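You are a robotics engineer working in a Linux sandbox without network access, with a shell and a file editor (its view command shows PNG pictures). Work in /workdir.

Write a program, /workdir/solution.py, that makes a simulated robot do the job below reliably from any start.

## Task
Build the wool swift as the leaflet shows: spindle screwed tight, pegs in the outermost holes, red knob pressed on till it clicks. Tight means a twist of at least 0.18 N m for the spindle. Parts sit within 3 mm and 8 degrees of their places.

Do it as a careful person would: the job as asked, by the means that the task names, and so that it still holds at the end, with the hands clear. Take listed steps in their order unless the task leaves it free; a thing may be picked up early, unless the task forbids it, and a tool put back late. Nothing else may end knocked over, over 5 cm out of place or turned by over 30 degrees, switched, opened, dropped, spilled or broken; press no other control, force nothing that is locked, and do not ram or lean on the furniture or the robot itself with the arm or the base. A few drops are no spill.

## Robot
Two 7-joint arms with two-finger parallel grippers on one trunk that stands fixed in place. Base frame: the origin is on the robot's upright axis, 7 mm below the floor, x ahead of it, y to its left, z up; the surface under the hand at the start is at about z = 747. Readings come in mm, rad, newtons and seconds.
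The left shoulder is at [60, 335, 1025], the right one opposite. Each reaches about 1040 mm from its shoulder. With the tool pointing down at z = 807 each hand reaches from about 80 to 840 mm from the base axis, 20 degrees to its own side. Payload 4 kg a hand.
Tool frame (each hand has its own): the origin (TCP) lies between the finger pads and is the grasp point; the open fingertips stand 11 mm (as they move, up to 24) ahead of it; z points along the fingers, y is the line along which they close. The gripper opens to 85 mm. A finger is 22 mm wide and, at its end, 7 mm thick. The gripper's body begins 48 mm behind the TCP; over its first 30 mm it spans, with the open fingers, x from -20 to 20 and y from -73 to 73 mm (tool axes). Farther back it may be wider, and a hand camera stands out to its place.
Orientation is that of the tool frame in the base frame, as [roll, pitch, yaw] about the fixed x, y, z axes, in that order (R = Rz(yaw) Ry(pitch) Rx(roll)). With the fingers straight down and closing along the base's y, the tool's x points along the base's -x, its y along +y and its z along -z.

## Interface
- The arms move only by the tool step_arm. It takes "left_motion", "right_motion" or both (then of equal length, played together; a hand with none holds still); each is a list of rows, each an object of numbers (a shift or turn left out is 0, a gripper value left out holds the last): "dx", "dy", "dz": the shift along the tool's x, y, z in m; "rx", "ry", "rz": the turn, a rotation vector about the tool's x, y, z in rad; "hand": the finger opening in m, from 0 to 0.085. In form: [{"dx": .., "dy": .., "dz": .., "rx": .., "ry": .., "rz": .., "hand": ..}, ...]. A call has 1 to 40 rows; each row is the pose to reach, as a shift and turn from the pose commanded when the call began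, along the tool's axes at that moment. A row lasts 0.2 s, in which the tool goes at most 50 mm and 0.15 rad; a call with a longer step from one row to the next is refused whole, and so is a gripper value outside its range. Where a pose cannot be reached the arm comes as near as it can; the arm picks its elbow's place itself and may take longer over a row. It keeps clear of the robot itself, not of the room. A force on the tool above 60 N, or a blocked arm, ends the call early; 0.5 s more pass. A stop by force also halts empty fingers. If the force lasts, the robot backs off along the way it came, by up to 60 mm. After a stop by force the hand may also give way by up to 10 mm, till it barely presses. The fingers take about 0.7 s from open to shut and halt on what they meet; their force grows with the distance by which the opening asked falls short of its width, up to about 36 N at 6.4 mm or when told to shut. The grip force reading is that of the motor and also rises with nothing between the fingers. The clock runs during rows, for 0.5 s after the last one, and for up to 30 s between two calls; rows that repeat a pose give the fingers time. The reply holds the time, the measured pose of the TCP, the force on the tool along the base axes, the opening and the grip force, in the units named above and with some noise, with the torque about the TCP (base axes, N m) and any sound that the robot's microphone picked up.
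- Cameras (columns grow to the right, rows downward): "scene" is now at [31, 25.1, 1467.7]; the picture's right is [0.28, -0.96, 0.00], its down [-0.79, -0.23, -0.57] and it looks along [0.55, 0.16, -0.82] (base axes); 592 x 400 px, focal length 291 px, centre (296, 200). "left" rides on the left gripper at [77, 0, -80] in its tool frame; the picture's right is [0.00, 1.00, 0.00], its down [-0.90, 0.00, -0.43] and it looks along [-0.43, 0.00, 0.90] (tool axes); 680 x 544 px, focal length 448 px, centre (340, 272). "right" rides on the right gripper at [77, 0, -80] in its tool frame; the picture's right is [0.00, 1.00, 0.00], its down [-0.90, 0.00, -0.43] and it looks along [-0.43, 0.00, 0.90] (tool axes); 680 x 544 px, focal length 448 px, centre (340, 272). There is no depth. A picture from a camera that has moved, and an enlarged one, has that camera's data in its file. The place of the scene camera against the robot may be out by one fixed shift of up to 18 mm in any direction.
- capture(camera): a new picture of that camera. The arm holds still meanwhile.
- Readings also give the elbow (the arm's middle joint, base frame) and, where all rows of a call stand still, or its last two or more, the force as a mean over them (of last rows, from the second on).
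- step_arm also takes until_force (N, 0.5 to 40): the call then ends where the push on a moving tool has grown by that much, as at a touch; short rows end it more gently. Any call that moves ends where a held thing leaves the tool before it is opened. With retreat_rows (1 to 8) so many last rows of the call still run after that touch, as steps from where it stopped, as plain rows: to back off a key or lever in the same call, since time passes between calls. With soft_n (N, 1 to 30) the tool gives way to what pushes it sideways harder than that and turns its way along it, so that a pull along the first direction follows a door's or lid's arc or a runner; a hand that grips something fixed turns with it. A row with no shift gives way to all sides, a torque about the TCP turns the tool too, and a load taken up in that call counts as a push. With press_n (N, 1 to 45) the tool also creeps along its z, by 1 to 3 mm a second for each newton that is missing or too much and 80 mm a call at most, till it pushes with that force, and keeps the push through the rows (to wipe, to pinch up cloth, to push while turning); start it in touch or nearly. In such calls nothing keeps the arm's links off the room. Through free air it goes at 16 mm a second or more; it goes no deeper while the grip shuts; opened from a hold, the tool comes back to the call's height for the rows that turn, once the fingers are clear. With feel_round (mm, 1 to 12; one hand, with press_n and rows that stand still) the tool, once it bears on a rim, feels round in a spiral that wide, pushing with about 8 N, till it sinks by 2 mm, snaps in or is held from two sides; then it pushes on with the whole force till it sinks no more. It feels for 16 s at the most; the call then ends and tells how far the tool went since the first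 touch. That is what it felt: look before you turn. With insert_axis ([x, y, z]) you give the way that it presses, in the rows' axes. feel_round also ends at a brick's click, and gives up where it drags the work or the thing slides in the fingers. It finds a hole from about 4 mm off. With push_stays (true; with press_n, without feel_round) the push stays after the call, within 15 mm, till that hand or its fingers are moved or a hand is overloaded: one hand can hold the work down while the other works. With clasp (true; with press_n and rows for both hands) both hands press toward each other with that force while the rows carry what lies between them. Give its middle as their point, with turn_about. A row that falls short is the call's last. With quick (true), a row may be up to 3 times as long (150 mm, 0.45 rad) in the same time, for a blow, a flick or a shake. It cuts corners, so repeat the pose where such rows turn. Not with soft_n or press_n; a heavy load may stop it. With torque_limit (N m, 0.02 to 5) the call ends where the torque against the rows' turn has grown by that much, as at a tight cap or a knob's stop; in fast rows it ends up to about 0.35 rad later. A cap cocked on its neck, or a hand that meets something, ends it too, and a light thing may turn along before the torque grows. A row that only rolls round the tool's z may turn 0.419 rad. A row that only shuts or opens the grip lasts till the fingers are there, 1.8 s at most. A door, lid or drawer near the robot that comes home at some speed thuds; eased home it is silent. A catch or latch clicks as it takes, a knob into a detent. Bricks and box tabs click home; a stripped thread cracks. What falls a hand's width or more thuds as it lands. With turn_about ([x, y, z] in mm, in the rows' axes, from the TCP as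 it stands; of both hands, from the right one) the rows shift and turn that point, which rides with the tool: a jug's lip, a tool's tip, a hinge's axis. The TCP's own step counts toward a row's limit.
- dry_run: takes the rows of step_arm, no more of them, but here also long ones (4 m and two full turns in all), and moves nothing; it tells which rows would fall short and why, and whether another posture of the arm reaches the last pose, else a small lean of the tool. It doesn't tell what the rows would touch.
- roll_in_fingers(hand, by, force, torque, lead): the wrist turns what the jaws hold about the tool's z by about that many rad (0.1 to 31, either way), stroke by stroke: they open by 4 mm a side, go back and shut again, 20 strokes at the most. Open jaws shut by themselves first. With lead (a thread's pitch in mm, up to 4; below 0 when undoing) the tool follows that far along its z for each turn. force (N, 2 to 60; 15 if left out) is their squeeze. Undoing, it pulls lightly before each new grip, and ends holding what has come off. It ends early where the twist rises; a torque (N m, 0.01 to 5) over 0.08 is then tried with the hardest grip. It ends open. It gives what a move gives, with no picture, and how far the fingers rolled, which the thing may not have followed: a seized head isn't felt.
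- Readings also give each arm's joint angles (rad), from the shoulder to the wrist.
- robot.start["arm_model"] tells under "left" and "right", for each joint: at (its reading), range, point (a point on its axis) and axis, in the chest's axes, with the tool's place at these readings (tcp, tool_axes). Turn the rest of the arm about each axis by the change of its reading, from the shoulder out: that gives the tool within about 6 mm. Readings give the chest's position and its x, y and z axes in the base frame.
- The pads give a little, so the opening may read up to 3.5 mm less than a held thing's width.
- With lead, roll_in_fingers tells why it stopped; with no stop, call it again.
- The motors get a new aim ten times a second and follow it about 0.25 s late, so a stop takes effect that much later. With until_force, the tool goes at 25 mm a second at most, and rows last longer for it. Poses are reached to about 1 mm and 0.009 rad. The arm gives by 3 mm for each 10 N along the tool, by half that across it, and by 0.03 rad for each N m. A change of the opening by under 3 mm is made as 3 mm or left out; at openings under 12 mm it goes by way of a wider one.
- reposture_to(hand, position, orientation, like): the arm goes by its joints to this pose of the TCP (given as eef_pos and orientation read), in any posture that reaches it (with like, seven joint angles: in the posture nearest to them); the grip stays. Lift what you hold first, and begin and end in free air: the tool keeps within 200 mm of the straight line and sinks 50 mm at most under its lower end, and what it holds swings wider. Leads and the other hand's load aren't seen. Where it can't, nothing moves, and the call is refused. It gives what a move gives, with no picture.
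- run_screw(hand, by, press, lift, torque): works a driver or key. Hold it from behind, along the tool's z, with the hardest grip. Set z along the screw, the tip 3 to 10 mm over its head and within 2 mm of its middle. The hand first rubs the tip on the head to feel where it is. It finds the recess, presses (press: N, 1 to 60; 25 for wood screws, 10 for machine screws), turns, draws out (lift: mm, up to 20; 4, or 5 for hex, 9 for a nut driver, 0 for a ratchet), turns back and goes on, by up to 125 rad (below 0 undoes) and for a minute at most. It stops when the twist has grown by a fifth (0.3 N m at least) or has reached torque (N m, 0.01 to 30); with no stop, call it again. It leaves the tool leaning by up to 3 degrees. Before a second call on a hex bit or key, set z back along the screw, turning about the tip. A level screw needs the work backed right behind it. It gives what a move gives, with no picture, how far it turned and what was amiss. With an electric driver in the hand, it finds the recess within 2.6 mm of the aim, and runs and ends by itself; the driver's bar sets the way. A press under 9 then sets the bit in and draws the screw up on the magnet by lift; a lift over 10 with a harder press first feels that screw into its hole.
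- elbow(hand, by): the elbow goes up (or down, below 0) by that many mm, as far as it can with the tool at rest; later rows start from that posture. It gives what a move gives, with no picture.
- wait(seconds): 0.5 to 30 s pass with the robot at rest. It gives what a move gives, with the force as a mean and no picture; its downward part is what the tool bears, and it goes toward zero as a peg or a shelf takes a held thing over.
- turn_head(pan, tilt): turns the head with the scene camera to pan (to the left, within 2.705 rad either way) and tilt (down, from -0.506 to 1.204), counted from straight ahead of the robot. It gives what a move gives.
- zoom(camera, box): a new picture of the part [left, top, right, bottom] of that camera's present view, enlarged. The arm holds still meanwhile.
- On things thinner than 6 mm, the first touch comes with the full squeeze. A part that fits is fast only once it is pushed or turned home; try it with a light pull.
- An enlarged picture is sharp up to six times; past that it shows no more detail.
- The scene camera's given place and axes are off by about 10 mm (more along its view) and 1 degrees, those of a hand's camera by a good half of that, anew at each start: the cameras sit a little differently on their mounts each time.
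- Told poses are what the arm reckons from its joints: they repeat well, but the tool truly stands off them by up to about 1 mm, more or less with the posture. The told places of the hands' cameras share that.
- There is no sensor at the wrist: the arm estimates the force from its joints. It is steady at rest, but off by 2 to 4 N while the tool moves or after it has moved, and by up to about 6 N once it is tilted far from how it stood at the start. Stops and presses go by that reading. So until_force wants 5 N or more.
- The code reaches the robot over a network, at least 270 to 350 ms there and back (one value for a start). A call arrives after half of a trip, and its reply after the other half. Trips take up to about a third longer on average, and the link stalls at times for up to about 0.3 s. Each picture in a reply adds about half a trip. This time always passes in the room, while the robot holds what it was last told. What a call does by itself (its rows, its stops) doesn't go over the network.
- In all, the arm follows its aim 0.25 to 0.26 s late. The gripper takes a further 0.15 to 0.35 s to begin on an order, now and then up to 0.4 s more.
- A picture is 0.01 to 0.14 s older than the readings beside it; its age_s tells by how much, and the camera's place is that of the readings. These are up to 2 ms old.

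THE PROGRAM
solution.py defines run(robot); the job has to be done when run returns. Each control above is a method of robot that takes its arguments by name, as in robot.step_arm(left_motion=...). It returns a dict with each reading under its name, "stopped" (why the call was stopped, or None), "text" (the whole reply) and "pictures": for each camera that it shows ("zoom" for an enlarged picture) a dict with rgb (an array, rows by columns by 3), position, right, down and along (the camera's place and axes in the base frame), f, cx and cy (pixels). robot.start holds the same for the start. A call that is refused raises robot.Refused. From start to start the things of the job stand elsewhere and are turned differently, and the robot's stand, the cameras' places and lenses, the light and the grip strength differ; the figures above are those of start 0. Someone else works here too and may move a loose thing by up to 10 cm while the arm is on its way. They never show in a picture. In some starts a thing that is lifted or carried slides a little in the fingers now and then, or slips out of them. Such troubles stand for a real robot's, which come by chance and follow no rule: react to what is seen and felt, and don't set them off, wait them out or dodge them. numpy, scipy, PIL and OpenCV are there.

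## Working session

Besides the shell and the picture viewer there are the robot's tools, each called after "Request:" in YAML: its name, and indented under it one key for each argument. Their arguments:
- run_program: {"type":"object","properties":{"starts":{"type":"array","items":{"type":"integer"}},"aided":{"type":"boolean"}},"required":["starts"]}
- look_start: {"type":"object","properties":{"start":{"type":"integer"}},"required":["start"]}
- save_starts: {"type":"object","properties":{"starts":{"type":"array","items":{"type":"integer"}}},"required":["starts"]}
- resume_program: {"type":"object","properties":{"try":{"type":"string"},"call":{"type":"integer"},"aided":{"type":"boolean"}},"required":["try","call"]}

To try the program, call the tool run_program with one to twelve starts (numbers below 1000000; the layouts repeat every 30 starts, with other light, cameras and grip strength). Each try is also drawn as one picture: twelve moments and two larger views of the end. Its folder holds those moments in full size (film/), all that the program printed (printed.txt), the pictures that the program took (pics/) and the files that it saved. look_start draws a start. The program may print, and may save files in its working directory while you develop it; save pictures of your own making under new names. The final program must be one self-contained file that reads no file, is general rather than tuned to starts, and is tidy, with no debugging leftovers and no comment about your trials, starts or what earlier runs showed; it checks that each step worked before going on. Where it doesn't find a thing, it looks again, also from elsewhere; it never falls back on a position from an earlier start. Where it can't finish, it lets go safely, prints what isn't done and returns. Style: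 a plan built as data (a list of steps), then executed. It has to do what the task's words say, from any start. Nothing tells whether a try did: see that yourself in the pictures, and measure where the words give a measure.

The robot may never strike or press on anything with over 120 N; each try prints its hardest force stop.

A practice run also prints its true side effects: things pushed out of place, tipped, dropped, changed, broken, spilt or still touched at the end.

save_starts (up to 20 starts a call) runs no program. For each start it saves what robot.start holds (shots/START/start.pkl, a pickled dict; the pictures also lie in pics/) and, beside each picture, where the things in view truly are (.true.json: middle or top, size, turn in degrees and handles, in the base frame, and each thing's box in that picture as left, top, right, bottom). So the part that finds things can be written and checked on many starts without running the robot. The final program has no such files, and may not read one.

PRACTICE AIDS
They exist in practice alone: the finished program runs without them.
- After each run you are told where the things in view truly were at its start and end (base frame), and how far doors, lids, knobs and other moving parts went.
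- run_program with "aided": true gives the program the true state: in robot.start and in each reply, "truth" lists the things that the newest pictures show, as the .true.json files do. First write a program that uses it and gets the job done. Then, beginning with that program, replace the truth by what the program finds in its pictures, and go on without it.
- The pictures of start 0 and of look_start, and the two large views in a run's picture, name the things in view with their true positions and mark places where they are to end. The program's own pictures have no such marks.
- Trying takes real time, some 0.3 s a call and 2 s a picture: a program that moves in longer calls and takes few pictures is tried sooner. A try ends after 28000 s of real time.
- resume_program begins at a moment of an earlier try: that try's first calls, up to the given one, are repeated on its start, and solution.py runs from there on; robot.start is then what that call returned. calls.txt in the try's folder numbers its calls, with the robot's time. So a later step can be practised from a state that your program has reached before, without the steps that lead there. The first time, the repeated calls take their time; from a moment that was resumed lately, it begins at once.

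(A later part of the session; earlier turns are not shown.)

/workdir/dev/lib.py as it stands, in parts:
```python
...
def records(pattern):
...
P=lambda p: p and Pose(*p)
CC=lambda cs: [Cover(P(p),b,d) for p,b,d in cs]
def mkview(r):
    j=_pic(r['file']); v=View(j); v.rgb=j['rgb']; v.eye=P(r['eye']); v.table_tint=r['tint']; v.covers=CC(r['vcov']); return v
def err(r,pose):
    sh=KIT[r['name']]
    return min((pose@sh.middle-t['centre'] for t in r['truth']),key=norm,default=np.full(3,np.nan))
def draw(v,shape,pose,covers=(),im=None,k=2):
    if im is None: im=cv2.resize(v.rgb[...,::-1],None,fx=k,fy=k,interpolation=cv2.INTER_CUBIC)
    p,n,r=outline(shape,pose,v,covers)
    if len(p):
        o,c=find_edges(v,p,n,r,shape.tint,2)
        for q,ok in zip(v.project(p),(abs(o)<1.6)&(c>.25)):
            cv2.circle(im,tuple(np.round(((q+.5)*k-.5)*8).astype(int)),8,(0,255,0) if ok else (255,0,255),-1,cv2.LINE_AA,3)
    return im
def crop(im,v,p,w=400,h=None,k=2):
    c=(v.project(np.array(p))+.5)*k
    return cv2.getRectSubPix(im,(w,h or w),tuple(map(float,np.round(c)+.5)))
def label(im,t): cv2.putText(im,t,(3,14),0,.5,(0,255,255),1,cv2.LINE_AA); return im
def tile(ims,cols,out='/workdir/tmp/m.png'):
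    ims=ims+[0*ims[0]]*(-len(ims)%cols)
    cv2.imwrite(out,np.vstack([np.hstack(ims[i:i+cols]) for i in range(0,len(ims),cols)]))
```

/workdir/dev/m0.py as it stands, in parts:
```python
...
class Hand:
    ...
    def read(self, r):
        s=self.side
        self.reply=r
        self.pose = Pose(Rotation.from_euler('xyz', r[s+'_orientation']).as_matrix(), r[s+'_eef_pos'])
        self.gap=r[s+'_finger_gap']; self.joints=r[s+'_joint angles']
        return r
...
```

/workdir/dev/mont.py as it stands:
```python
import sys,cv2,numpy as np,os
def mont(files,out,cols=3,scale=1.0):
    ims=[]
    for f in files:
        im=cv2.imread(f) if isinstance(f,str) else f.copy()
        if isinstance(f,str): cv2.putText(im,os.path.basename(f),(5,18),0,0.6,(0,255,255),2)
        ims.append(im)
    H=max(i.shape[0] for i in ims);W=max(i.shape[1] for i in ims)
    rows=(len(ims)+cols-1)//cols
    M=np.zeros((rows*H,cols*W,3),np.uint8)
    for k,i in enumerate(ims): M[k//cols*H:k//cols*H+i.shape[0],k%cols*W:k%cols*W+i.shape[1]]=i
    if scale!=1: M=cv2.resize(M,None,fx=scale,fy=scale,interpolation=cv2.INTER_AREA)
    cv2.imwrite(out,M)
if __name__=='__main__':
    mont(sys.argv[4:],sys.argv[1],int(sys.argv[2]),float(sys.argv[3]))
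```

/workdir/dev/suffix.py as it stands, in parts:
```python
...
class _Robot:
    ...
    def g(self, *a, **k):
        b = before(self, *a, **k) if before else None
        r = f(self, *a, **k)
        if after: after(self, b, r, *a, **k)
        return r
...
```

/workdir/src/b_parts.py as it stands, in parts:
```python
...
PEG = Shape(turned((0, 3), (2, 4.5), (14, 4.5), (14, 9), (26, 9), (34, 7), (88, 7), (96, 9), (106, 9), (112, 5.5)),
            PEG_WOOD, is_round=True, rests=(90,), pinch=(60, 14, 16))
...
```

```bash
cd /workdir && cat dev/suffix.py dev/mk.sh dev/tr.sh dev/ed.py dev/lib.py dev/show.py; ls runs | tail -8; ls runs/*027* | head -30
```

```text
# ================= DEV ONLY =================
import pickle as _pk, time as _tm, traceback as _tb, os as _os
np.set_printoptions(precision=1, suppress=True, linewidth=200)
_S = dict(n=0, t=0, k=0)
_LOG = None
def _log(*a):
    global _LOG
    _LOG = _LOG or open('trace.txt', 'w')
    print('%d %.0f' % (_S['n'], _S['t']), *a, file=_LOG, flush=True)
def _ps(p): return '%s h%.1f t%.1f' % (p.p, p.heading, min(p.tilt, 180 - p.tilt))
class _Robot:
    def __init__(s, r): s.r = r; s.start = r.start; s.Refused = r.Refused
    def __getattr__(s, name):
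        def f(**kw):
            _S['n'] += 1
            rep = getattr(s.r, name)(**kw)
            _S['t'] = rep.get('time', _S['t'])
            if 'truth' in rep and name in ('capture', 'zoom'): _S['truth'] = rep['truth']
            side = 'left' if 'left_motion' in kw or kw.get('hand') == 'left' else 'right'
            if name in ('capture', 'zoom'): _S['pic'] = _S.get('pic', -1) + 1; return rep
            print(_S['n'], name, side[0], *np.round(np.degrees(rep[side + '_joint angles'])).astype(int), '|', *np.round(rep[side + '_eef_pos']).astype(int), '|', *np.round(rep[side + '_elbow']).astype(int), file=open('joints.txt', 'a'))
            ex = [l[:260] for l in rep['text'].split('\n') if not l.startswith(('time', 'left_', 'right_', 'chest', 'head', 'left joints', 'right joints'))]
            ex = [l.replace('the force on the tool changed by as much as was asked', 'touch') for l in ex]
            o = {k: v for k, v in kw.items() if 'motion' not in k and k != 'insert_axis'}
            m = kw.get(side + '_motion', [{}])
            if o or ex or m[0].get('hand') == 0: _log('   ', name[:4], side[0], rep[side + '_eef_pos'], 'F', rep[side + '_ft_force'], 'g', rep[side + '_finger_gap'], o or '', ex or '')
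            return rep
        return f
_fit0 = fit
def fit(shape, guess, view, slack, covers=(), frame=None, reach=12):
    m = _fit0(shape, guess, view, slack, covers, frame, reach)
    _S.setdefault('all', []).append(m)
    _S.setdefault('first', (guess, slack, covers, frame))
    if m.support >= _S.get('best', (Match(),))[0].support: _S['best'] = m, covers
    return m
def _wrap(cls, name, before=None, after=None):
    f = getattr(cls, name)
    def g(self, *a, **k):
        b = before(self, *a, **k) if before else None
        r = f(self, *a, **k)
        if after: after(self, b, r, *a, **k)
        return r
    setattr(cls, name, g)
def _draw(view, shape, m, covers, name):
    im = cv2.resize(np.clip((view.image ** (2 / 3))[..., ::-1], 0, 255).astype(np.uint8), None, fx=1.5, fy=1.5)
    p, n, r = outline(shape, m.pose, view, covers)
    if len(p):
        o, c = find_edges(view, p, n, r, shape.tint, 2)
        for q, ok in zip(view.project(p), (abs(o) < 1.6) & (c > .25)):
            cv2.circle(im, tuple(np.round(((q + .5) * 1.5 - .5) * 8).astype(int)), 10, (0, 255, 0) if ok else (255, 0, 255), -1, cv2.LINE_AA, 3)
    cv2.imwrite('fit_%03d_%s.jpg' % (_S['n'], name.replace(' ', '')), im, [cv2.IMWRITE_JPEG_QUALITY, 80])
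def _b_check(self, part, *a, **k): _S['all'] = []; _S.pop('best', None); _S.pop('first', None); return part.pose, part.place
def _a_check(self, b, r, part, view, *a, **k):
    m, cov = _S['best']; m = min(_S['all'], key=lambda x: norm(x.pose.p - part.pose.p)) if r else m; held = part.carrier in self.hands
    fr = part.carrier.pose if held else Pose()
    tr = ''
    T = [t for t in _S.get('truth', []) if norm(np.array(t['centre']) - m.pose @ part.shape.middle) < 30 and part.name.rstrip(' 1234').split()[-1] in t['name']]
    if T: tr = 'ERR %s' % min((m.pose @ part.shape.middle - t['centre'] for t in T), key=norm)
    _log('  see', part.name, 'HELD' if held else '', 'ok' if r else 'FAIL', '%.2f' % m.support, _ps(m.pose), 'd', (m.pose.p - b[0].p) @ fr.R, np.degrees(turn_vector(m.pose.R @ b[0].R.T)) @ fr.R, tr)
    g, sl, cv, f0 = _S['first']; pp = lambda p: p and (p.R, p.p); cc = lambda cs: [(pp(c.pose), c.boxes, c.depth) for c in cs]
    _pk.dump(dict(n=_S['n'], step=_S.get('title'), pic=_S['pic'], name=part.name, crossed=part.shape is not KIT[part.name], held=held, eye=pp(view.eye), tint=view.table_tint, vcov=cc(view.covers), guess=pp(g), slack=sl,
                  covers=cc(cv), frame=pp(f0), truth=T, pose=pp(m.pose), support=m.support, carrier=getattr(part.carrier, 'name', None), tool=pp(view.covers[0].pose)), open('checks.pkl', 'ab'))
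    if m.support < 0.8: _draw(view, part.shape, m, cov, part.name)
_wrap(Bench, 'check', _b_check, _a_check)
_wrap(Bench, 'examine', None, lambda s, b, r, part, point, *a, **k: _log(' examine', part.name, point, r, _ps(part.pose) if r else '', _true(part)))
_wrap(Handler, 'pick', lambda s, part, *a: _log(' pick', part.name), lambda s, b, r, part, *a: _log(' picked', r.side, _ps(r.pose), 'twist %.0f/%.0f' % (r.twist, r.posture(r.pose)[2])))
def _true(part):
    T = [t for t in _S.get('truth', []) if part.name.rstrip(' 1234').split()[-1] in t['name']]
    t = min(T, key=lambda t: norm(part.middle - t['centre']), default=None) if part.place else None
    return 'ERR %s yaw %.0f tilt %.0f' % (part.middle - t['centre'], t['yaw'], t['tilt']) if t else ''
_wrap(Builder, 'insert', lambda s, hand, *a: _log(' insert', hand.load.name), lambda s, b, r, hand, *a: _log(' inserted', _ps(hand.pose), np.array(s.misfit(hand.load)[:2])))
_wrap(Builder, 'measure', None, lambda s, b, r, part, *a: _log(' MEASURE', part.name, np.array(s.misfit(part)[:2])))
_wrap(Builder, 'choose_site', None, lambda s, b, r: _log(' site', _ps(r[0]), [p.name for p in r[1]], 'table %.1f' % s.table.height, [len(h.mounts) for h in s.hands], s.head_error.p))
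_wrap(Hand, 'lower', None, lambda s, b, r, *a: _log('   short %.1f' % r))
_carry0 = carry_out
def _state(b):
    return dict(parts={k: (p.place and (p.place.R, p.place.p), getattr(p.carrier, 'name', None) or getattr(p.carrier, 'side', None)) for k, p in b.parts.items()},
                table=b.table and b.table.__dict__, head=(b.head_error.R, b.head_error.p), hands=[(h.mounts, h.table_tints, h.is_shut) for h in b.hands],
                poses=[(h.pose.R, h.pose.p, h.twist, h.gap) for h in b.hands])
def carry_out(builder, title, step, *arguments):
    _log('STEP', title, 'cpu %.0f' % _tm.process_time())
    _S['k'] += 1; _S['title'] = title
    if _S['k'] in (2,): _pk.dump(_state(builder), open('state%d.pkl' % _S['k'], 'wb'))
    def st(*a):
        try: return step(*a)
        except Trouble as e: _log('TROUBLE', e); _pk.dump(_state(builder), open('trouble%d.pkl' % _S['n'], 'wb')); raise
    return _carry0(builder, title, st, *arguments)
_run0 = run
def run(robot):
    try: _run0(_Robot(robot))
    except Exception: _log(_tb.format_exc()); print('CRASH', _tb.format_exc()[-100:])
    _log('END cpu %.0f' % _tm.process_time())
#!/bin/sh
cd /workdir; cat src/*.py dev/suffix.py > solution.py; [ -n "$1" ] && echo "del PLAN[$1:-1]" >> solution.py; python -c "import solution" && python dev/lint.py; wc -l solution.py
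#!/bin/sh
# tr.sh RUNDIR FROMPATTERN [extra exclude]
awk "/$2/{f=1} f" /workdir/runs/$1/trace.txt | grep -v -E "elbo|wait|short${3:+|$3}" | sed -e 's/  */ /g' -e 's/\[ /[/g' -e 's/; the commanded pose now.*got//' -e "s/{'until_force': \([0-9.]*\)}/u\1/" | cut -c1-${W:-200}
import glob
def sub(old, new, files=None):
    hits = [f for f in (files or sorted(glob.glob('/workdir/src/*.py'))) if old in open(f).read()]
    assert len(hits) == 1 and open(hits[0]).read().count(old) == 1, (hits, old[:80])
    t = open(hits[0]).read().replace(old, new); open(hits[0], 'w').write(t)
def redef(name, new, files=None):
    """replace a whole def (function or method) by name; Class.name to tell apart"""
    import ast
    hits = []
    for f in files or sorted(glob.glob('/workdir/src/*.py')):
        tree = ast.parse(open(f).read())
        for top in tree.body:
            for n in [top] + (top.body if isinstance(top, ast.ClassDef) else []):
                if isinstance(n, (ast.FunctionDef, ast.ClassDef)) and name in (n.name, getattr(top, 'name', '') + '.' + n.name):
                    hits.append((f, min([n.lineno] + [d.lineno for d in n.decorator_list]), n.end_lineno))
    assert len(hits) == 1, (name, hits)
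    f, a, b = hits[0]; L = open(f).read().split('\n')
    if new: L[a - 1:b] = new.strip('\n').split('\n')
    else:
        del L[a - 1:b]
        while a >= 2 and L[a - 2] == '': del L[a - 2]; a -= 1
    open(f, 'w').write('\n'.join(L))
import sys,pickle,glob,os,json,functools
sys.path.insert(0,'/workdir/dev')
SRC=''.join(open(f).read() for f in sorted(glob.glob('/workdir/src/*.py')))
SRC=SRC.replace("    return Match(pose, (0.15","    globals()['LAST'] = dict(swell=swell[0], n=len(points), off=offsets, cl=clarity, pts=points)\n    return Match(pose, (0.15")
exec(compile(SRC,'all','exec'))
from mont import mont
np.set_printoptions(precision=2,suppress=True,linewidth=200)
def records(pattern):
    for d in sorted(glob.glob('/workdir/runs/'+pattern)):
        if not os.path.exists(d+'/checks.pkl'): continue
        pics=sorted((f for f in glob.glob(d+'/pics/*.png') if '/000_' not in f),key=lambda f:int(os.path.basename(f).split('_')[0]))
        with open(d+'/checks.pkl','rb') as f:
            while True:
                try: r=pickle.load(f)
                except EOFError: break
                r['run']=os.path.basename(d); r['file']=pics[r['pic']] if r['pic']<len(pics) else None
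                if r['file']: yield r
@functools.lru_cache(40)
def _pic(f):
    j=json.load(open(f[:-4]+'.json')); j['rgb']=cv2.imread(f)[...,::-1]; return j
P=lambda p: p and Pose(*p)
CC=lambda cs: [Cover(P(p),b,d) for p,b,d in cs]
def mkview(r):
    j=_pic(r['file']); v=View(j); v.rgb=j['rgb']; v.eye=P(r['eye']); v.table_tint=r['tint']; v.covers=CC(r['vcov']); return v
def err(r,pose):
    sh=KIT[r['name']]
    return min((pose@sh.middle-t['centre'] for t in r['truth']),key=norm,default=np.full(3,np.nan))
def draw(v,shape,pose,covers=(),im=None,k=2):
    if im is None: im=cv2.resize(v.rgb[...,::-1],None,fx=k,fy=k,interpolation=cv2.INTER_CUBIC)
    p,n,r=outline(shape,pose,v,covers)
    if len(p):
        o,c=find_edges(v,p,n,r,shape.tint,2)
        for q,ok in zip(v.project(p),(abs(o)<1.6)&(c>.25)):
            cv2.circle(im,tuple(np.round(((q+.5)*k-.5)*8).astype(int)),8,(0,255,0) if ok else (255,0,255),-1,cv2.LINE_AA,3)
    return im
def crop(im,v,p,w=400,h=None,k=2):
    c=(v.project(np.array(p))+.5)*k
    return cv2.getRectSubPix(im,(w,h or w),tuple(map(float,np.round(c)+.5)))
def label(im,t): cv2.putText(im,t,(3,14),0,.5,(0,255,255),1,cv2.LINE_AA); return im
def tile(ims,cols,out='/workdir/tmp/m.png'):
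    ims=ims+[0*ims[0]]*(-len(ims)%cols)
    cv2.imwrite(out,np.vstack([np.hstack(ims[i:i+cols]) for i in range(0,len(ims),cols)]))
"""show.py RUN:CALL:NAME ... : draws the recorded fit (pose) of these checks"""
exec(open('/workdir/dev/lib.py').read())
ims=[]
for a in sys.argv[1:]:
    run,n,name,*opt=a.split(':')
    r=[r for r in records(run) if r['n']==int(n) and r['name'].startswith(name)][0]
    v=mkview(r); ims.append(label(draw(v,KIT[r['name']],P(r['guess' if opt else 'pose']),CC(r['covers']),k=0.9),a+' %.2f'%r['support']))
tile(ims,min(3,len(ims)))
025_start2
025_start8
026_start2
027_start12
027_start13
027_start21
027_start6
027_start9
runs/027_start12:
calls.txt
checks.pkl
film
film.png
fit_087_base.jpg
fit_134_spindle.jpg
fit_177_washer.jpg
fit_292_peg1.jpg
fit_315_upperarm.jpg
fit_332_peg2.jpg
fit_351_lowerarm.jpg
fit_351_peg2.jpg
fit_375_peg3.jpg
fit_391_upperarm.jpg
fit_407_peg4.jpg
fit_425_lowerarm.jpg
joints.txt
pics
printed.txt
solution.py
state2.pkl
trace.txt

runs/027_start13:
calls.txt
checks.pkl
film
film.png
fit_057_peg2.jpg
```

```bash
cd /workdir && cat dev/plan.py; cat tmp/b1.py
```

```text
"""offline planner check: no vision, perfect robot"""
exec(open('/workdir/dev/lib.py').read())
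import time
class Fake:
    class Refused(Exception): pass
    def __init__(s,k):
        s.start=pickle.load(open(f'/workdir/shots/{k}/start.pkl','rb')); s.t=0
        s.pose={h:Pose(Rotation.from_euler('xyz',s.start[h+'_orientation']).as_matrix(),s.start[h+'_eef_pos']) for h in('left','right')}
        s.mount={h:s.pose[h].inv@View(s.start['pictures'][h]).eye for h in s.pose}; s.gap=dict(left=85,right=85); s.b=None; s.width=30
    def reply(s):
        r={'text':'rose to the torque','stopped':None,'heard':'click','fingers rolled':28}
        for h,p in s.pose.items():
            H=s.b and getattr(s.b,h)
            r.update({h+'_orientation':Rotation.from_matrix(p.R).as_euler('xyz'),h+'_eef_pos':p.p,h+'_finger_gap':s.gap[h],
              h+'_joint angles':np.radians([0,30,0,90,0,60,-H.sign*H.posture(p)[2] if H else 145]),h+'_elbow':H.wrist_and_elbow(p)[1] if H else 0})
        return r
    def step_arm(s,**kw):
        for h in s.pose:
            m=kw.get(h+'_motion')
            if m and 'hand' in m[-1]: s.gap[h]=m[-1]['hand']*1000 or s.width
            elif m: s.t+=len(m)*.2+1; v=list(m[-1].values()); s.pose[h]=s.pose[h]@Pose(turn(v[3:]),np.array(v[:3])*1000)
        return s.reply()
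    def capture(s,camera):
        e=s.pose[camera]@s.mount[camera]
        return dict(pictures={camera:dict(s.start['pictures'][camera],position=e.p,right=e.x,down=e.y,along=e.z)})
    def __getattr__(s,n): return lambda **k: s.reply()
Bench.check=lambda *a,**k: True
def tool_in_picture(*a): return Match()
_c=Handler.close_on
def _close(s,hand,tool,width): s.robot.width=width; _c(s,hand,tool,width)
Handler.close_on=_close
NOTE=[]
_l=Handler.lay_down
def _lay(s,hand,goals):
    if hand.load.name!='base': NOTE.append('relay '+hand.load.name)
    _l(s,hand,goals)
Handler.lay_down=_lay
_r=Bench.routes
def _routes(s,hand,goal):
    first=True
    for r in _r(s,hand,goal):
        if len(r)==3 and first: NOTE.append('via:%s'%(hand.load and hand.load.name)); first=False
        yield r
Bench.routes=_routes
_i=Builder.insert
def _ins(s,hand,seat,j):
    if hand.load.name=='spindle': NOTE.append('lean%s%.0f'%(hand.side[0],180-(seat.pose@hand.load.place.inv).tilt))
    _i(s,hand,seat,j)
Builder.insert=_ins
def setup(k):
    r=Fake(k); b=Builder(r); r.b=b
    T=[t for kk in (k,k+30) for c in('scene','left','right') if os.path.exists(f'/workdir/shots/{kk}') for t in json.load(open(f'/workdir/shots/{kk}/pics/000_{c}.true.json'))['things']]
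    T0=json.load(open(f'/workdir/shots/{k}/pics/000_scene.true.json'))['things']
    g=lambda n,f=lambda t:True:[t for t in T if t['name']==n and f(t)][0]
    z=g('swift base')['foot_top_z'][0]
    v=View(r.start['pictures']['scene']); v.table_tint=np.median(top_view(v,(400,-300),(700,400),z,10)[0].reshape(-1,3),0) if k==9 else v.greenest_tint(); b.table=Table([v],z)
    for n,t in dict(base=g('swift base'),foot=g('cross foot'),**{'lower arm':g('swift arm',lambda t:t['tilt']<90),'upper arm':g('swift arm',lambda t:t['tilt']>90)}).items():
        b.parts[n].place=level((*t['centre'][:2],z),t['yaw'])
    t=g('drilled block'); bl=level((*t['centre'][:2],z),t['yaw']); pg=np.mean([t['centre'] for t in T0 if t['name']=='skein peg'],0)
    b.parts['block'].place=bl if (bl.inv@pg)[0]<0 else bl.spun(180)
    for n,p in PLACES_ON_BLOCK.items(): b.parts[n].place,b.parts[n].carrier=Pose(p=p),b.parts['block']
    t=g('spindle'); b.parts['spindle'].place=level((*t['centre'][:2],z),t['yaw'])@SPINDLE.resting(90)
    L=[t for t in T if t['name']=='leaflet']
    lp=level((*L[0]['centre'][:2],z),L[0]['yaw']+90) if L else level((b.table.bounds[0][0]+570,-30,z),0)
    c=[lp@(x,y,h) for x in range(-100,260,15) for y in range(-225,226,15) for h in range(10,300,20) if h<30+2.2*(x+100) and (abs(y)==225 or h>min(275,2.2*(x+100)-10))]
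    c+=[np.array(t['centre'])+(x,y,h) for t in T0 if t['name']=='wool ball' for x in(-35,0,35) for y in(-45,0,45) for h in (0,40,80)]
    b.table.clutter=np.array(c)
    for h in b.hands: b.park(h)
    return b
def topview(b,k):
    im=np.zeros((330,470,3),np.uint8)+30
    f=lambda p:(int(235-p[1]/3.2),int(325-p[0]/3.2))
    g=np.array([(x,y,0) for x in range(100,1100,3) for y in range(-760,760,3)])
    for p in g[b.table.bears(g)]: cv2.circle(im,f(p),1,(80,95,80),-1)
    for p in b.table.clutter: cv2.circle(im,f(p),1,(255,int(p[2]-740)%256,255),-1)
    for n,P_ in b.parts.items():
        for p in P_.skin: cv2.circle(im,f(p),1,(0,0,255) if n in('spindle','knob') else (255,255,255) if P_.shape.is_round else (0,200,255) if 'arm' in n else (255,100,0) if n=='base' else (0,100,200),-1)
    for h in b.hands: cv2.polylines(im,[np.array([f(p) for p in [h.pose.p,*h.wrist_and_elbow(h.pose),h.shoulder]])],False,(0,255,0),2)
    return label(im,str(k))
def play(k,b=None):
    NOTE.clear(); t0=time.process_time()
    try: b=b or setup(k)
    except IndexError: return '%d no truth'%k
    for title,step,*a in PLAN[1:]:
        try: step(b,*a)
        except Trouble as e: NOTE.append('FAIL %s: %s'%(title[:16],e)); break
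    cv2.imwrite('/workdir/tmp/top%d.png'%k,topview(b,k))
    return '%d site %s h%.0f cpu %.0f t %.0f %s'%(k,b.base.pose.p[:2].round(),b.base.pose.heading,time.process_time()-t0,b.robot.t,' '.join(NOTE))
if __name__=='__main__':
    from multiprocessing import Pool
    ks=[int(a) for a in sys.argv[1:]] or range(30)
    with Pool(2) as p:
        for l in p.imap(play,ks): print(l,flush=True)
exec(open('/workdir/dev/lib.py').read())
import inspect,collections
R=[r for r in records('02[1-4]*') if r['truth'] and r['support']>0.4]
print(len(R))
i=SRC.index('def fit(shape'); j=SRC.index('def best_match')
base=SRC[i:j]
def variant(cap):
    s=base.replace("/ max(reach, 3)\n", "/ max(reach, 3) / (1 + clarity.sum() / len(views) / %g)\n"%cap); g=dict(globals()); exec(s,g); return g['fit']
caps=(1e9,40,15,5)
F=[variant(c) for c in caps]
out=collections.defaultdict(list)
rng=np.random.default_rng(0)
for r in R:
    sh=KIT[r['name']]; v=mkview(r); g=P(r['guess'])
    e0=err(r,g)
    if norm(e0)>8: continue
    sl=np.array(r['slack'],float)/(0.4 if r['run'][:3]>'021' else 1)
    fr=P(r['frame']) or g.inv@level(g@sh.middle,g.heading)
    # guess = truth + noise in the loose directions
    d=-e0@(g@fr).R; d=np.where(sl[:3]>1.5,d+rng.normal(0,1.5,3),0)
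    g=g@fr@Pose(p=d)@fr.inv
    cat=('held ' if r['held'] else '')+(r['name'].split()[0] if sh.is_round else 'bar')
    out[cat].append([norm(err(r,g))]+[norm(err(r,f(sh,g,[v],sl,CC(r['covers']),P(r['frame'])).pose)) for f in F])
for c,a in out.items():
    a=np.array(a); print(c.ljust(14),len(a),'med',np.median(a,0),'p90',np.percentile(a,90,0),'max',a.max(0))
```

```bash
cd /workdir && grep -n "would meet\|out of reach" runs/02*/trace.txt | cut -c1-420 | head -20; grep -n "would meet" runs/027_start13/trace.txt | head -1
```

```text
runs/020_start23/trace.txt:225:328 859     step l [351.3, 46.4, 908.3] F [0.4, -0.7, -0.8] g 44.4  ['left hand out of reach, approached as far as the arm can: row 13 (row 13: joint 1 at its end (1 is at the shoulder); short by 9.0 mm and 0.052 rad)']
runs/021_start13/trace.txt:171:239 519     step r [443.0, 69.7, 902.8] F [0.3, -0.7, 0.7] g 52.4  ['right hand out of reach, approached as far as the arm can: row 17 (row 17: the arm would meet the other arm; short by 33.0 mm and 0.035 rad)']
runs/022_start13/trace.txt:5:18 30     elbo r [451.2, -210.1, 980.8] F [0.7, 0.9, 1.9] g 85.1 {'hand': 'right', 'by': 200} ['right hand out of reach, approached as far as the arm can: row 1']
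runs/022_start13/trace.txt:6:22 36     elbo r [475.7, -196.0, 982.4] F [1.2, 1.6, 2.0] g 85.1 {'hand': 'right', 'by': 200} ['right hand out of reach, approached as far as the arm can: row 1']
runs/022_start13/trace.txt:9:36 69     elbo l [513.2, 532.6, 987.8] F [-0.2, 2.0, -1.4] g 85.1 {'hand': 'left', 'by': 200} ['left hand out of reach, approached as far as the arm can: row 1']
runs/022_start13/trace.txt:10:39 75     elbo l [595.8, 503.0, 1009.0] F [-1.1, 1.7, -0.4] g 85.1 {'hand': 'left', 'by': 200} ['left hand out of reach, approached as far as the arm can: row 1']
runs/022_start13/trace.txt:22:62 127     elbo r [429.5, -53.9, 894.6] F [1.4, 0.9, 1.9] g 85.1 {'hand': 'right', 'by': 200} ['right hand out of reach, approached as far as the arm can: row 1']
runs/022_start13/trace.txt:27:65 140     elbo r [420.0, -500.8, 1034.1] F [2.4, -0.3, 0.2] g 85.1 {'hand': 'right', 'by': 200} ['right hand out of reach, approached as far as the arm can: row 1']
runs/022_start13/trace.txt:33:75 163     elbo l [415.6, 114.5, 799.7] F [0.1, 2.4, -2.0] g 30.1 {'hand': 'left', 'by': 200} ['left hand out of reach, approached as far as the arm can: row 1']
runs/022_start2/trace.txt:5:18 29     elbo r [424.1, -198.2, 981.7] F [-1.3, 1.3, -0.7] g 85.3 {'hand': 'right', 'by': 200} ['right hand out of reach, approached as far as the arm can: row 1']
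runs/022_start2/trace.txt:19:53 99     elbo r [563.1, -478.9, 933.3] F [-0.5, 0.7, -0.3] g 85.3 {'hand': 'right', 'by': 200} ['right hand out of reach, approached as far as the arm can: row 1']
runs/022_start2/trace.txt:20:56 104     elbo r [515.4, -561.8, 882.7] F [-0.7, 0.5, 1.7] g 85.3 {'hand': 'right', 'by': 200} ['right hand out of reach, approached as far as the arm can: row 1']
runs/022_start8/trace.txt:5:18 34     elbo l [420.6, 500.9, 1035.0] F [-0.4, -0.8, -1.1] g 85.2 {'hand': 'left', 'by': 200} ['left hand out of reach, approached as far as the arm can: row 1']
runs/022_start8/trace.txt:8:33 64     elbo r [420.2, -500.4, 1037.9] F [-0.4, 0.8, -0.8] g 85.2 {'hand': 'right', 'by': 200} ['right hand out of reach, approached as far as the arm can: row 1']
runs/022_start8/trace.txt:9:35 71     elbo l [582.5, 254.9, 1005.5] F [0.1, 0.0, -2.2] g 85.2 {'hand': 'left', 'by': 200} ['left hand out of reach, approached as far as the arm can: row 1']
runs/022_start8/trace.txt:10:38 76     elbo l [524.9, 238.9, 984.5] F [0.3, 0.0, -1.4] g 85.2 {'hand': 'left', 'by': 200} ['left hand out of reach, approached as far as the arm can: row 1']
runs/022_start8/trace.txt:13:46 96     elbo r [472.3, -389.3, 1027.1] F [-1.0, -1.7, -0.6] g 85.2 {'hand': 'right', 'by': 200} ['right hand out of reach, approached as far as the arm can: row 1']
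runs/022_start8/trace.txt:15:51 104     elbo r [470.8, -371.9, 996.6] F [-0.4, -0.4, -1.2] g 85.2 {'hand': 'right', 'by': 200} ['right hand out of reach, approached as far as the arm can: row 1']
runs/022_start8/trace.txt:23:54 110     elbo r [419.9, -500.2, 1036.6] F [-0.7, -0.4, 0.3] g 85.2 {'hand': 'right', 'by': 200} ['right hand out of reach, approached as far as the arm can: row 1']
runs/022_start8/trace.txt:25:61 120     elbo l [644.3, 437.4, 885.0] F [-0.1, -3.2, -2.2] g 85.2 {'hand': 'left', 'by': 200} ['left hand out of reach, approached as far as the arm can: row 1']
67:126 262     step r [330.5, 92.1, 839.7] F [1.4, 0.4, 0.7] g 37.6  ['right hand out of reach, approached as far as the arm can: row 16 (row 16: the arm would meet the other arm; short by 22.0 mm and 0.122 rad)']
```

```bash
cd /workdir && python - <<'E'
import pickle,numpy as np
s=pickle.load(open('shots/0/start.pkl','rb'))
print(s.keys())
import pprint
pprint.pprint(s['arm_model']['right'],width=200,compact=True)
E
cat runs/027_start12/printed.txt | head -20
```

```text
dict_keys(['stopped', 'text', 'time', 'left_eef_pos', 'left_orientation', 'left_ft_force', 'left_wrist_torque', 'left_finger_gap', 'left_gripper_force', 'left_joint angles', 'left_elbow', 'right_eef_pos', 'right_orientation', 'right_ft_force', 'right_wrist_torque', 'right_finger_gap', 'right_gripper_force', 'right_joint angles', 'right_elbow', 'chest position', 'chest axes', 'head pan, tilt', 'pictures', 'arm_model'])
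{'at': [-0.30281, 0.49463, -0.88436, 1.43728, 0.38275, 1.38858, 2.5508],
 'axis': [[0.0, 0.0, 1.0], [0.2982, 0.9545, 0.0], [-0.4531, 0.1416, -0.8802], [-0.4609, 0.8079, 0.3672], [-0.8166, -0.5481, 0.1809], [-0.5573, 0.8303, -0.0001], [-0.0002, 0.0, 1.0]],
 'point': [[60.0, -330.0, -128.4], [58.4, -335.1, 0.0], [151.8, -371.0, 185.2], [244.2, -395.6, 372.7], [411.5, -276.2, 337.3], [497.9, -218.0, 318.1], [497.8, -217.9, 150.7]],
 'range': [[-3.05433, 3.05433], [-2.19911, 2.19911], [-3.05433, 3.05433], [0.03491, 2.53073], [-3.05433, 3.05433], [-2.04204, 2.04204], [-3.05433, 3.05433]],
 'slides': [False, False, False, False, False, False, False],
 'tcp': [497.9, -217.9, 8.6],
 'tool_axes': [[-1.0, -0.0003, -0.0002], [-0.0003, 1.0, 0.0], [0.0002, 0.0, -1.0]]}
The swift is built.
```

View /workdir/runs/027_start12/film.png

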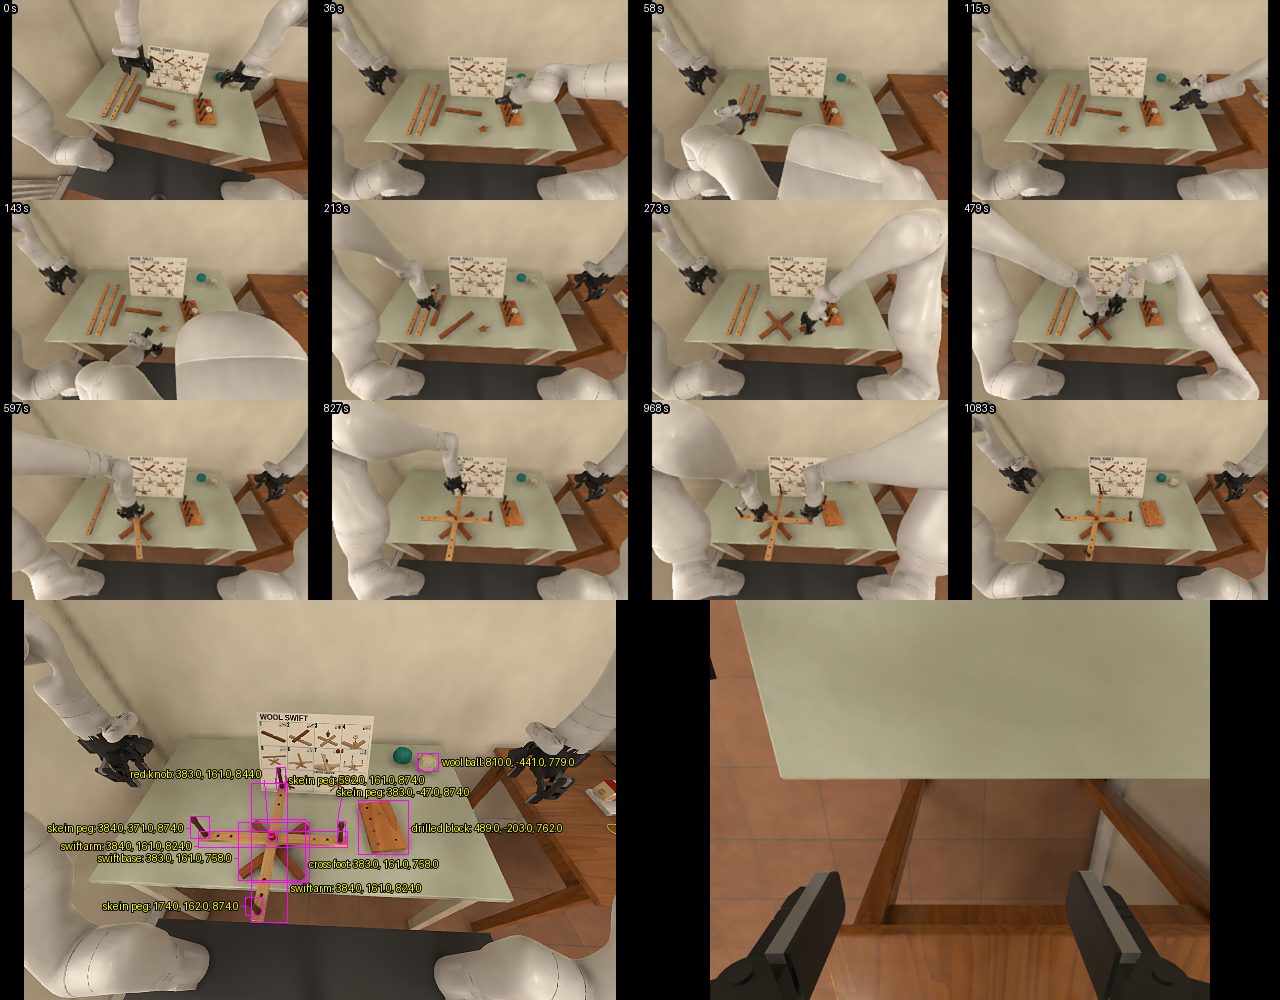

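```bash
cd /workdir && grep -H "out of reach" runs/0[12]*/trace.txt | grep -v elbo | sed -e 's/F \[.*\] g/g/' -e 's/hand out of reach, approached as far as the arm can//' | cut -c6-230 | tail -30; awk '$1>=118 && $1<=132' runs/027_start13/joints.txt
```

```text
020_start23/trace.txt:328 859     step l [351.3, 46.4, 908.3] g 44.4  ['left : row 13 (row 13: joint 1 at its end (1 is at the shoulder); short by 9.0 mm and 0.052 rad)']
021_start13/trace.txt:239 519     step r [443.0, 69.7, 902.8] g 52.4  ['right : row 17 (row 17: the arm would meet the other arm; short by 33.0 mm and 0.035 rad)']
024_start13/trace.txt:305 654     step r [493.2, -187.7, 891.2] g 85.1  ['right : row 7 (row 7: joint 1 at its end (1 is at the shoulder); short by 6.0 mm and 0.052 rad)']
024_start8/trace.txt:184 544     step r [703.7, -59.5, 949.7] g 84.8  ['right : row 3 (row 3: joint 1 at its end (1 is at the shoulder); short by 17.0 mm and 0.105 rad)']
024_start8/trace.txt:204 582     step r [703.7, -60.0, 950.5] g 84.8  ['right : row 3 (row 3: joint 1 at its end (1 is at the shoulder); short by 17.0 mm and 0.105 rad)']
027_start13/trace.txt:126 262     step r [330.5, 92.1, 839.7] g 37.6  ['right : row 16 (row 16: the arm would meet the other arm; short by 22.0 mm and 0.122 rad)']
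027_start13/trace.txt:129 266     step r [330.6, 91.2, 858.5] g 37.6  ['right : row 3 (row 3: the arm would meet the other arm; short by 8.0 mm and 0.0 rad)']
027_start13/trace.txt:132 270     step r [330.5, 91.2, 858.2] g 37.6  ['right : row 1 (row 1: the arm would meet the other arm; short by 9.0 mm and 0.0 rad)']
027_start13/trace.txt:135 274     step r [330.6, 91.2, 858.2] g 37.6  ['right : row 1 (row 1: the arm would meet the other arm; short by 9.0 mm and 0.0 rad)']
027_start13/trace.txt:138 278     step r [330.6, 91.2, 858.2] g 37.6  ['right : row 1 (row 1: the arm would meet the other arm; short by 9.0 mm and 0.0 rad)']
027_start6/trace.txt:150 323     step r [307.1, 104.8, 845.0] g 38.0  ['right : row 3 (row 3: the arm would meet the other arm; short by 11.0 mm and 0.122 rad)']
027_start6/trace.txt:173 377     step r [306.2, 105.2, 836.3] g 38.0  ['right : row 19 (row 19: the arm would meet the other arm; short by 11.0 mm and 0.035 rad)']
118 step_arm r 19 55 -11 62 11 84 1 | 540 -125 843 | 384 -221 1269
120 step_arm r 19 55 -11 62 11 84 1 | 540 -125 844 | 384 -221 1270
121 step_arm r 20 55 -11 62 11 84 1 | 539 -125 843 | 384 -219 1270
122 step_arm r 20 54 -11 63 11 83 1 | 540 -125 843 | 382 -221 1272
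123 step_arm r 20 60 -10 65 12 75 0 | 539 -125 769 | 403 -212 1238
124 step_arm r 20 60 -10 65 12 75 0 | 539 -125 770 | 403 -212 1238
125 step_arm r 20 57 -11 65 11 78 0 | 540 -125 800 | 394 -216 1253
126 step_arm r 94 61 17 79 38 77 -126 | 330 92 840 | 38 39 1225
127 wait r 94 61 17 79 38 77 -125 | 331 92 840 | 38 39 1225
128 wait r 94 61 17 79 38 77 -125 | 331 92 840 | 38 39 1225
129 step_arm r 93 59 15 79 40 79 -125 | 331 91 858 | 45 31 1240
130 wait r 93 59 15 79 40 79 -125 | 330 91 858 | 45 32 1239
131 wait r 93 59 15 79 40 79 -125 | 331 91 858 | 45 32 1240
132 step_arm r 93 59 15 79 40 79 -125 | 330 91 858 | 45 32 1240
```

```bash
cd /workdir && grep -h "feel_round" runs/0*/trace.txt | sed -e 's/.*feel_round//' -e 's/[0-9.]\+/N/g' | cut -c1-330 | sort | uniq -c | sort -rn | head; W=230 dev/tr.sh 027_start21 "STEP push peg 3" | head -60
```

```text
      2 ': N} ['the right tool went since the first touch: [-N, N, -N]', 'stopped in row N (right hand): it sank and bears again, or is held from two sides; the commanded pose is now the measured one']
      2 ': N} ['the left tool went since the first touch: [-N, N, -N]', 'stopped in row N (left hand): it sank and bears again, or is held from two sides; the commanded pose is now the measured one']
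      1 ': N} ['the right tool went since the first touch: [N, -N, -N]', 'stopped in row N (right hand): it sank and bears again, or is held from two sides; the commanded pose is now the measured one']
      1 ': N} ['the right tool went since the first touch: [-N, N, -N]']
      1 ': N} ['the left tool went since the first touch: [N, N, -N]', 'stopped in row N (left hand): it sank and bears again, or is held from two sides; the commanded pose is now the measured one']
      1 ': N} ['the left tool went since the first touch: [N, -N, -N]', 'stopped in row N (left hand): it sank and bears again, or is held from two sides; the commanded pose is now the measured one']
      1 ': N} ['the left tool went since the first touch: [-N, -N, -N]', 'stopped in row N (left hand): it sank and bears again, or is held from two sides; the commanded pose is now the measured one']
374 963 STEP push peg 3 into an outermost hole cpu 48
380 978 see upper arm ok 0.98 [486.6 -30.7 812.3] h148.9 t0.1 d [-0.4 0.1 0. ] [0.1 0.1 0.1] ERR [-0.4 -0.7 0.3]
384 988 step l [370.4, 39.6, 833.4] F [-0.2, -1.1, 1.0] g 51.5 u8 
388 994 step l [370.7, 38.8, 833.7] F [0.5, -1.7, -0.4] g 30.1 
390 1001 pick peg 3
393 1006 see peg 3 ok 0.85 [389.9 -370.8 752.2] h-61.4 t0.3 d [-0. -0. -0.] [-0.3 0.3 -0. ] ERR [1.8 0.5 1.2]
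396 1014 step r [389.8, -370.8, 820.9] F [0.7, -0.9, 0.2] g 36.5 u8 
397 1016 step r [389.7, -370.8, 821.1] F [0.9, -1.5, 0.5] g 13.4 
398 1018 picked right [389.8 -370.8 850.6] h28.5 t0.3 twist 47/34
398 1018 insert peg 3
401 1022 see peg 3 HELD ok 0.99 [366. -188.9 848.5] h-105.8 t0.6 d [0.8 0. 0.3] [-0. 0.5 -0. ] ERR [1.5 -0.6 1.5]
401 1022 see upper arm ok 0.99 [487.5 -28.8 812.3] h59.1 t0.0 d [0.9 1.9 0. ] [0. -0. 0.1] ERR [0.5 0.2 0.3]
405 1031 step r [379.5, -208.5, 881.2] F [-0.2, -0.4, 6.7] g 13.4 u12 
406 1034 step r [379.2, -208.8, 874.7] F [-0.7, -2.0, 13.1] g 13.4 {'press_n': 14} 
406 1034 inserted [379.2 -208.8 874.7] h-15.8 t0.6 [0.5 -8.4]
412 1046 see upper arm ok 0.86 [487.4 -29.4 812.3] h59.1 t0.2 d [-0.1 -0.6 -0. ] [0.2 -0.1 0. ] ERR [0.3 -0.4 0.3]
412 1046 see peg 3 ok 0.91 [379.6 -209.6 813.4] h-105.9 t0.2 d [-0. -0. -0.2] [0. 0.2 -0. ] ERR [0.8 -1.6 0.4]
412 1046 MEASURE peg 3 [0.1 -0.2]
414 1051 STEP push peg 4 into an outermost hole cpu 50
420 1065 see lower arm ok 0.99 [487.1 -29.5 812.3] h-30.2 t0.0 d [-0.2 -0.2 0. ] [0. 0. 0.7] ERR [0.1 -0.5 0.3]
425 1077 step l [370.7, 37.6, 834.1] F [-0.4, -1.0, 1.7] g 52.5 u8 
427 1080 step l [370.6, 38.6, 834.0] F [0.4, -0.4, 0.9] g 30.1 
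429 1086 pick peg 4
433 1094 see peg 4 ok 0.85 [433.7 -346.8 752.2] h-61.4 t0.4 d [-0.2 0. -0. ] [0.2 1.4 0. ] ERR [0.8 -0.2 1.2]
436 1102 step r [433.5, -347.9, 820.4] F [0.7, 0.3, 0.5] g 36.8 u8 
439 1106 step r [433.7, -347.6, 820.5] F [0.8, -1.3, -0.3] g 15.4 
440 1108 picked right [433.2 -347.7 850.8] h-1.2 t0.6 twist 22/2
440 1108 insert peg 4
443 1112 see peg 4 HELD ok 0.80 [361.9 -186.3 836.8] h-75.9 t0.3 d [-5.1 0.1 11.4] [-0. -0.1 -0. ] ERR [-3.8 1.5 -10.2]
443 1112 see lower arm ok 1.00 [487.9 -27.8 812.3] h-121.4 t0.4 d [0.7 1.8 0. ] [-0.3 0.2 -0.4] ERR [0.9 0.3 0.3]
447 1122 step r [383.2, -208.0, 894.2] F [-0.2, -3.1, 8.3] g 14.7 u12 
448 1125 step r [383.1, -207.6, 889.2] F [-1.7, -2.6, 12.5] g 14.7 {'press_n': 14} 
448 1125 inserted [383.1 -207.6 889.2] h-16.3 t0.3 [0.6 -6.2]
454 1137 see lower arm ok 0.86 [488. -28.2 812.3] h-121.3 t0.4 d [0.1 -0.5 -0. ] [0. -0. 0.1] ERR [0. -0.2 0.3]
454 1137 see peg 4 FAIL 0.00 [379. -207.7 823.2] h-76.4 t0.0 d [-0. 0. 7.5] [0. -0. 0.] 
454 1137 TROUBLE the peg 4 is not seen in its place
463 1154 see peg 4 FAIL 0.00 [379. -207.7 815.7] h-76.4 t0.0 d [0. 0. 0.] [0. -0. 0.] 
465 1158 examine peg 4 [379. -207.7 766.2] True [357.6 -199.2 755.3] h-119.6 t89.7 ERR [-0.1 -0.5 1. ] yaw -120 tilt 90
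468 1163 see block ok 1.00 [384.3 -414. 746.2] h-61.4 t0.0 d [0.1 -1.4 0. ] [0. 0. 0.] ERR [1.3 0. -1.8]
468 1163 examine block [384.2 -412.6 766.2] True [384.3 -414. 746.2] h-61.4 t0.0 ERR [1.3 0. -1.8] yaw -61 tilt 0
471 1180 repo r [460.0, -509.7, 1016.5] F [0.9, -0.4, 0.6] g 84.8 {'hand': 'right', 'position': [460.0, -510.0, 1017.0], 'like': [-0.4, 0.35, 0.0, 1.55, 0.0, 1.25, 2.0], 'orientation': [3.141592653589793, 0.0, 1.5707963267948966]}
474 1185 see base ok 0.99 [487. -27.3 746.2] h13.5 t0.0 d [3.3 4.7 0.3] [0. 0. -0.4] ERR [0. 0.7 1.2]
474 1185 examine base [483.7 -31.9 766.2] True [487. -27.3 746.2] h13.5 t0.0 ERR [0. 0.7 1.2] yaw -167 tilt 0
476 1189 see block ok 1.00 [384.5 -413.7 746.2] h-61.3 t0.0 d [0.3 0.3 -0. ] [0. 0. 0.1] ERR [1.5 0.3 -1.8]
481 1200 see lower arm ok 0.94 [487.1 -29.1 812.5] h-121.3 t0.7 d [-4.3 -5.5 -0.1] [-0.3 0.2 0.4] ERR [0.1 -1. 0.5]
484 1209 step l [557.0, 86.7, 831.5] F [-0.8, -1.1, -0.5] g 52.5 u8 
485 1212 step l [556.9, 86.8, 832.3] F [-0.9, -1.2, -0.5] g 30.1 
486 1213 pick peg 4
490 1221 see peg 4 ok 0.82 [357.8 -199.2 755.9] h-119.7 t89.6 d [0.2 -0. 0.6] [-0.1 -0.1 -0.1] ERR [0.2 -0.4 1.5]
492 1228 step r [306.0, -168.8, 772.5] F [0.3, -0.8, -0.5] g 35.8 u8 
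497 1235 step r [305.2, -169.1, 771.6] F [0.1, -0.7, -0.6] g 13.4 
498 1237 picked right [305. -169. 801.6] h-29.9 t0.1 twist -41/-65
498 1237 insert peg 4
501 1244 see peg 4 HELD ok 0.94 [377.5 -338.3 850.5] h178.6 t0.9 d [0.5 0. 0.1] [-0. 0.4 0. ] ERR [-0.2 -0.4 -0.5]
501 1244 see lower arm ok 0.86 [484.7 -34.9 812.1] h-120.7 t0.2 d [-2.4 -5.9 -0.4] [0.4 -0.2 0.8] ERR [-2.3 -7.9 0.1]
507 1256 step r [377.4, -232.6, 877.5] F [1.2, 0.7, -1.3] g 13.4 u12 ["stopped in row 16 (right hand): touch"]
508 1258 step r [377.0, -232.4, 874.1] F [-0.1, 0.0, 6.1] g 13.4 u12 
509 1261 step r [377.1, -231.7, 867.5] F [-0.9, -1.6, 11.6] g 13.4 {'press_n': 14} ['heard: pop']
509 1261 inserted [377.1 -231.7 867.5] h70.4 t89.3 [1.2 -7.8]
514 1272 see lower arm ok 0.58 [483.8 -34.4 812.1] h-120.6 t0.2 d [-0.9 0.6 0. ] [0. -0. 0.1] ERR [-3.2 -6.3 -0.9]
```

```bash
cd /workdir && cat > tmp/v.py <<'E'
exec(open('/workdir/dev/lib.py').read())
ims=[]
R=[r for r in records('027*') if r['held'] and r['name'].startswith('peg')]
for r in R:
    v=mkview(r); g=P(r['guess'])
    im=draw(v,PEG,g,CC(r['covers']),k=2)
    ims.append(label(crop(im,v,g@(0,0,35),250,330),'%s %d %.2f'%(r['run'][9:],r['n'],r['support'])))
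    print(r['run'],r['n'],'%.2f'%r['support'],err(r,g)@P(r['tool']).R,err(r,P(r['pose']))@P(r['tool']).R,[t['tilt'] for t in r['truth']])
tile(ims,7)
E
python tmp/v.py
```

```text
027_start12 303 0.96 [-0.28 -0.04 -0.45] [ 0.1  -0.03 -0.08] [1]
027_start12 338 0.94 [ 0.93  0.09 -0.08] [ 0.92  0.1  -0.05] [0]
027_start12 381 0.99 [ 0.95 -0.09 -1.31] [ 1.04 -0.09 -1.21] [0]
027_start12 416 0.99 [ 0.58 -0.16 -0.53] [ 0.73 -0.17 -0.41] [0]
027_start21 323 0.99 [ 1.25  0.03 -2.07] [ 1.3   0.04 -1.95] [1]
027_start21 360 0.99 [ 1.44  0.08 -2.59] [ 1.52  0.09 -2.44] [1]
027_start21 401 0.99 [ 1.29  0.21 -1.81] [ 1.57  0.22 -1.5 ] [1]
027_start21 443 0.80 [ 1.   -0.42 -1.13] [-4.04 -0.42 10.25] [1]
027_start21 501 0.94 [ 0.04  0.22 -0.85] [ 0.52  0.23 -0.4 ] [1]
027_start6 386 0.73 [ 0.8   0.21 -0.28] [ 0.85  0.18 -0.09] [1]
027_start6 419 0.73 [ 0.93 -0.69 -0.37] [ 0.84 -0.71 -0.33] [0]
027_start6 454 0.71 [ 0.01 -0.09 -0.58] [ 0.02 -0.12 -0.42] [0]
027_start6 489 0.86 [ 0.86 -0.44 -0.31] [ 0.7  -0.43 -0.42] [0]
```

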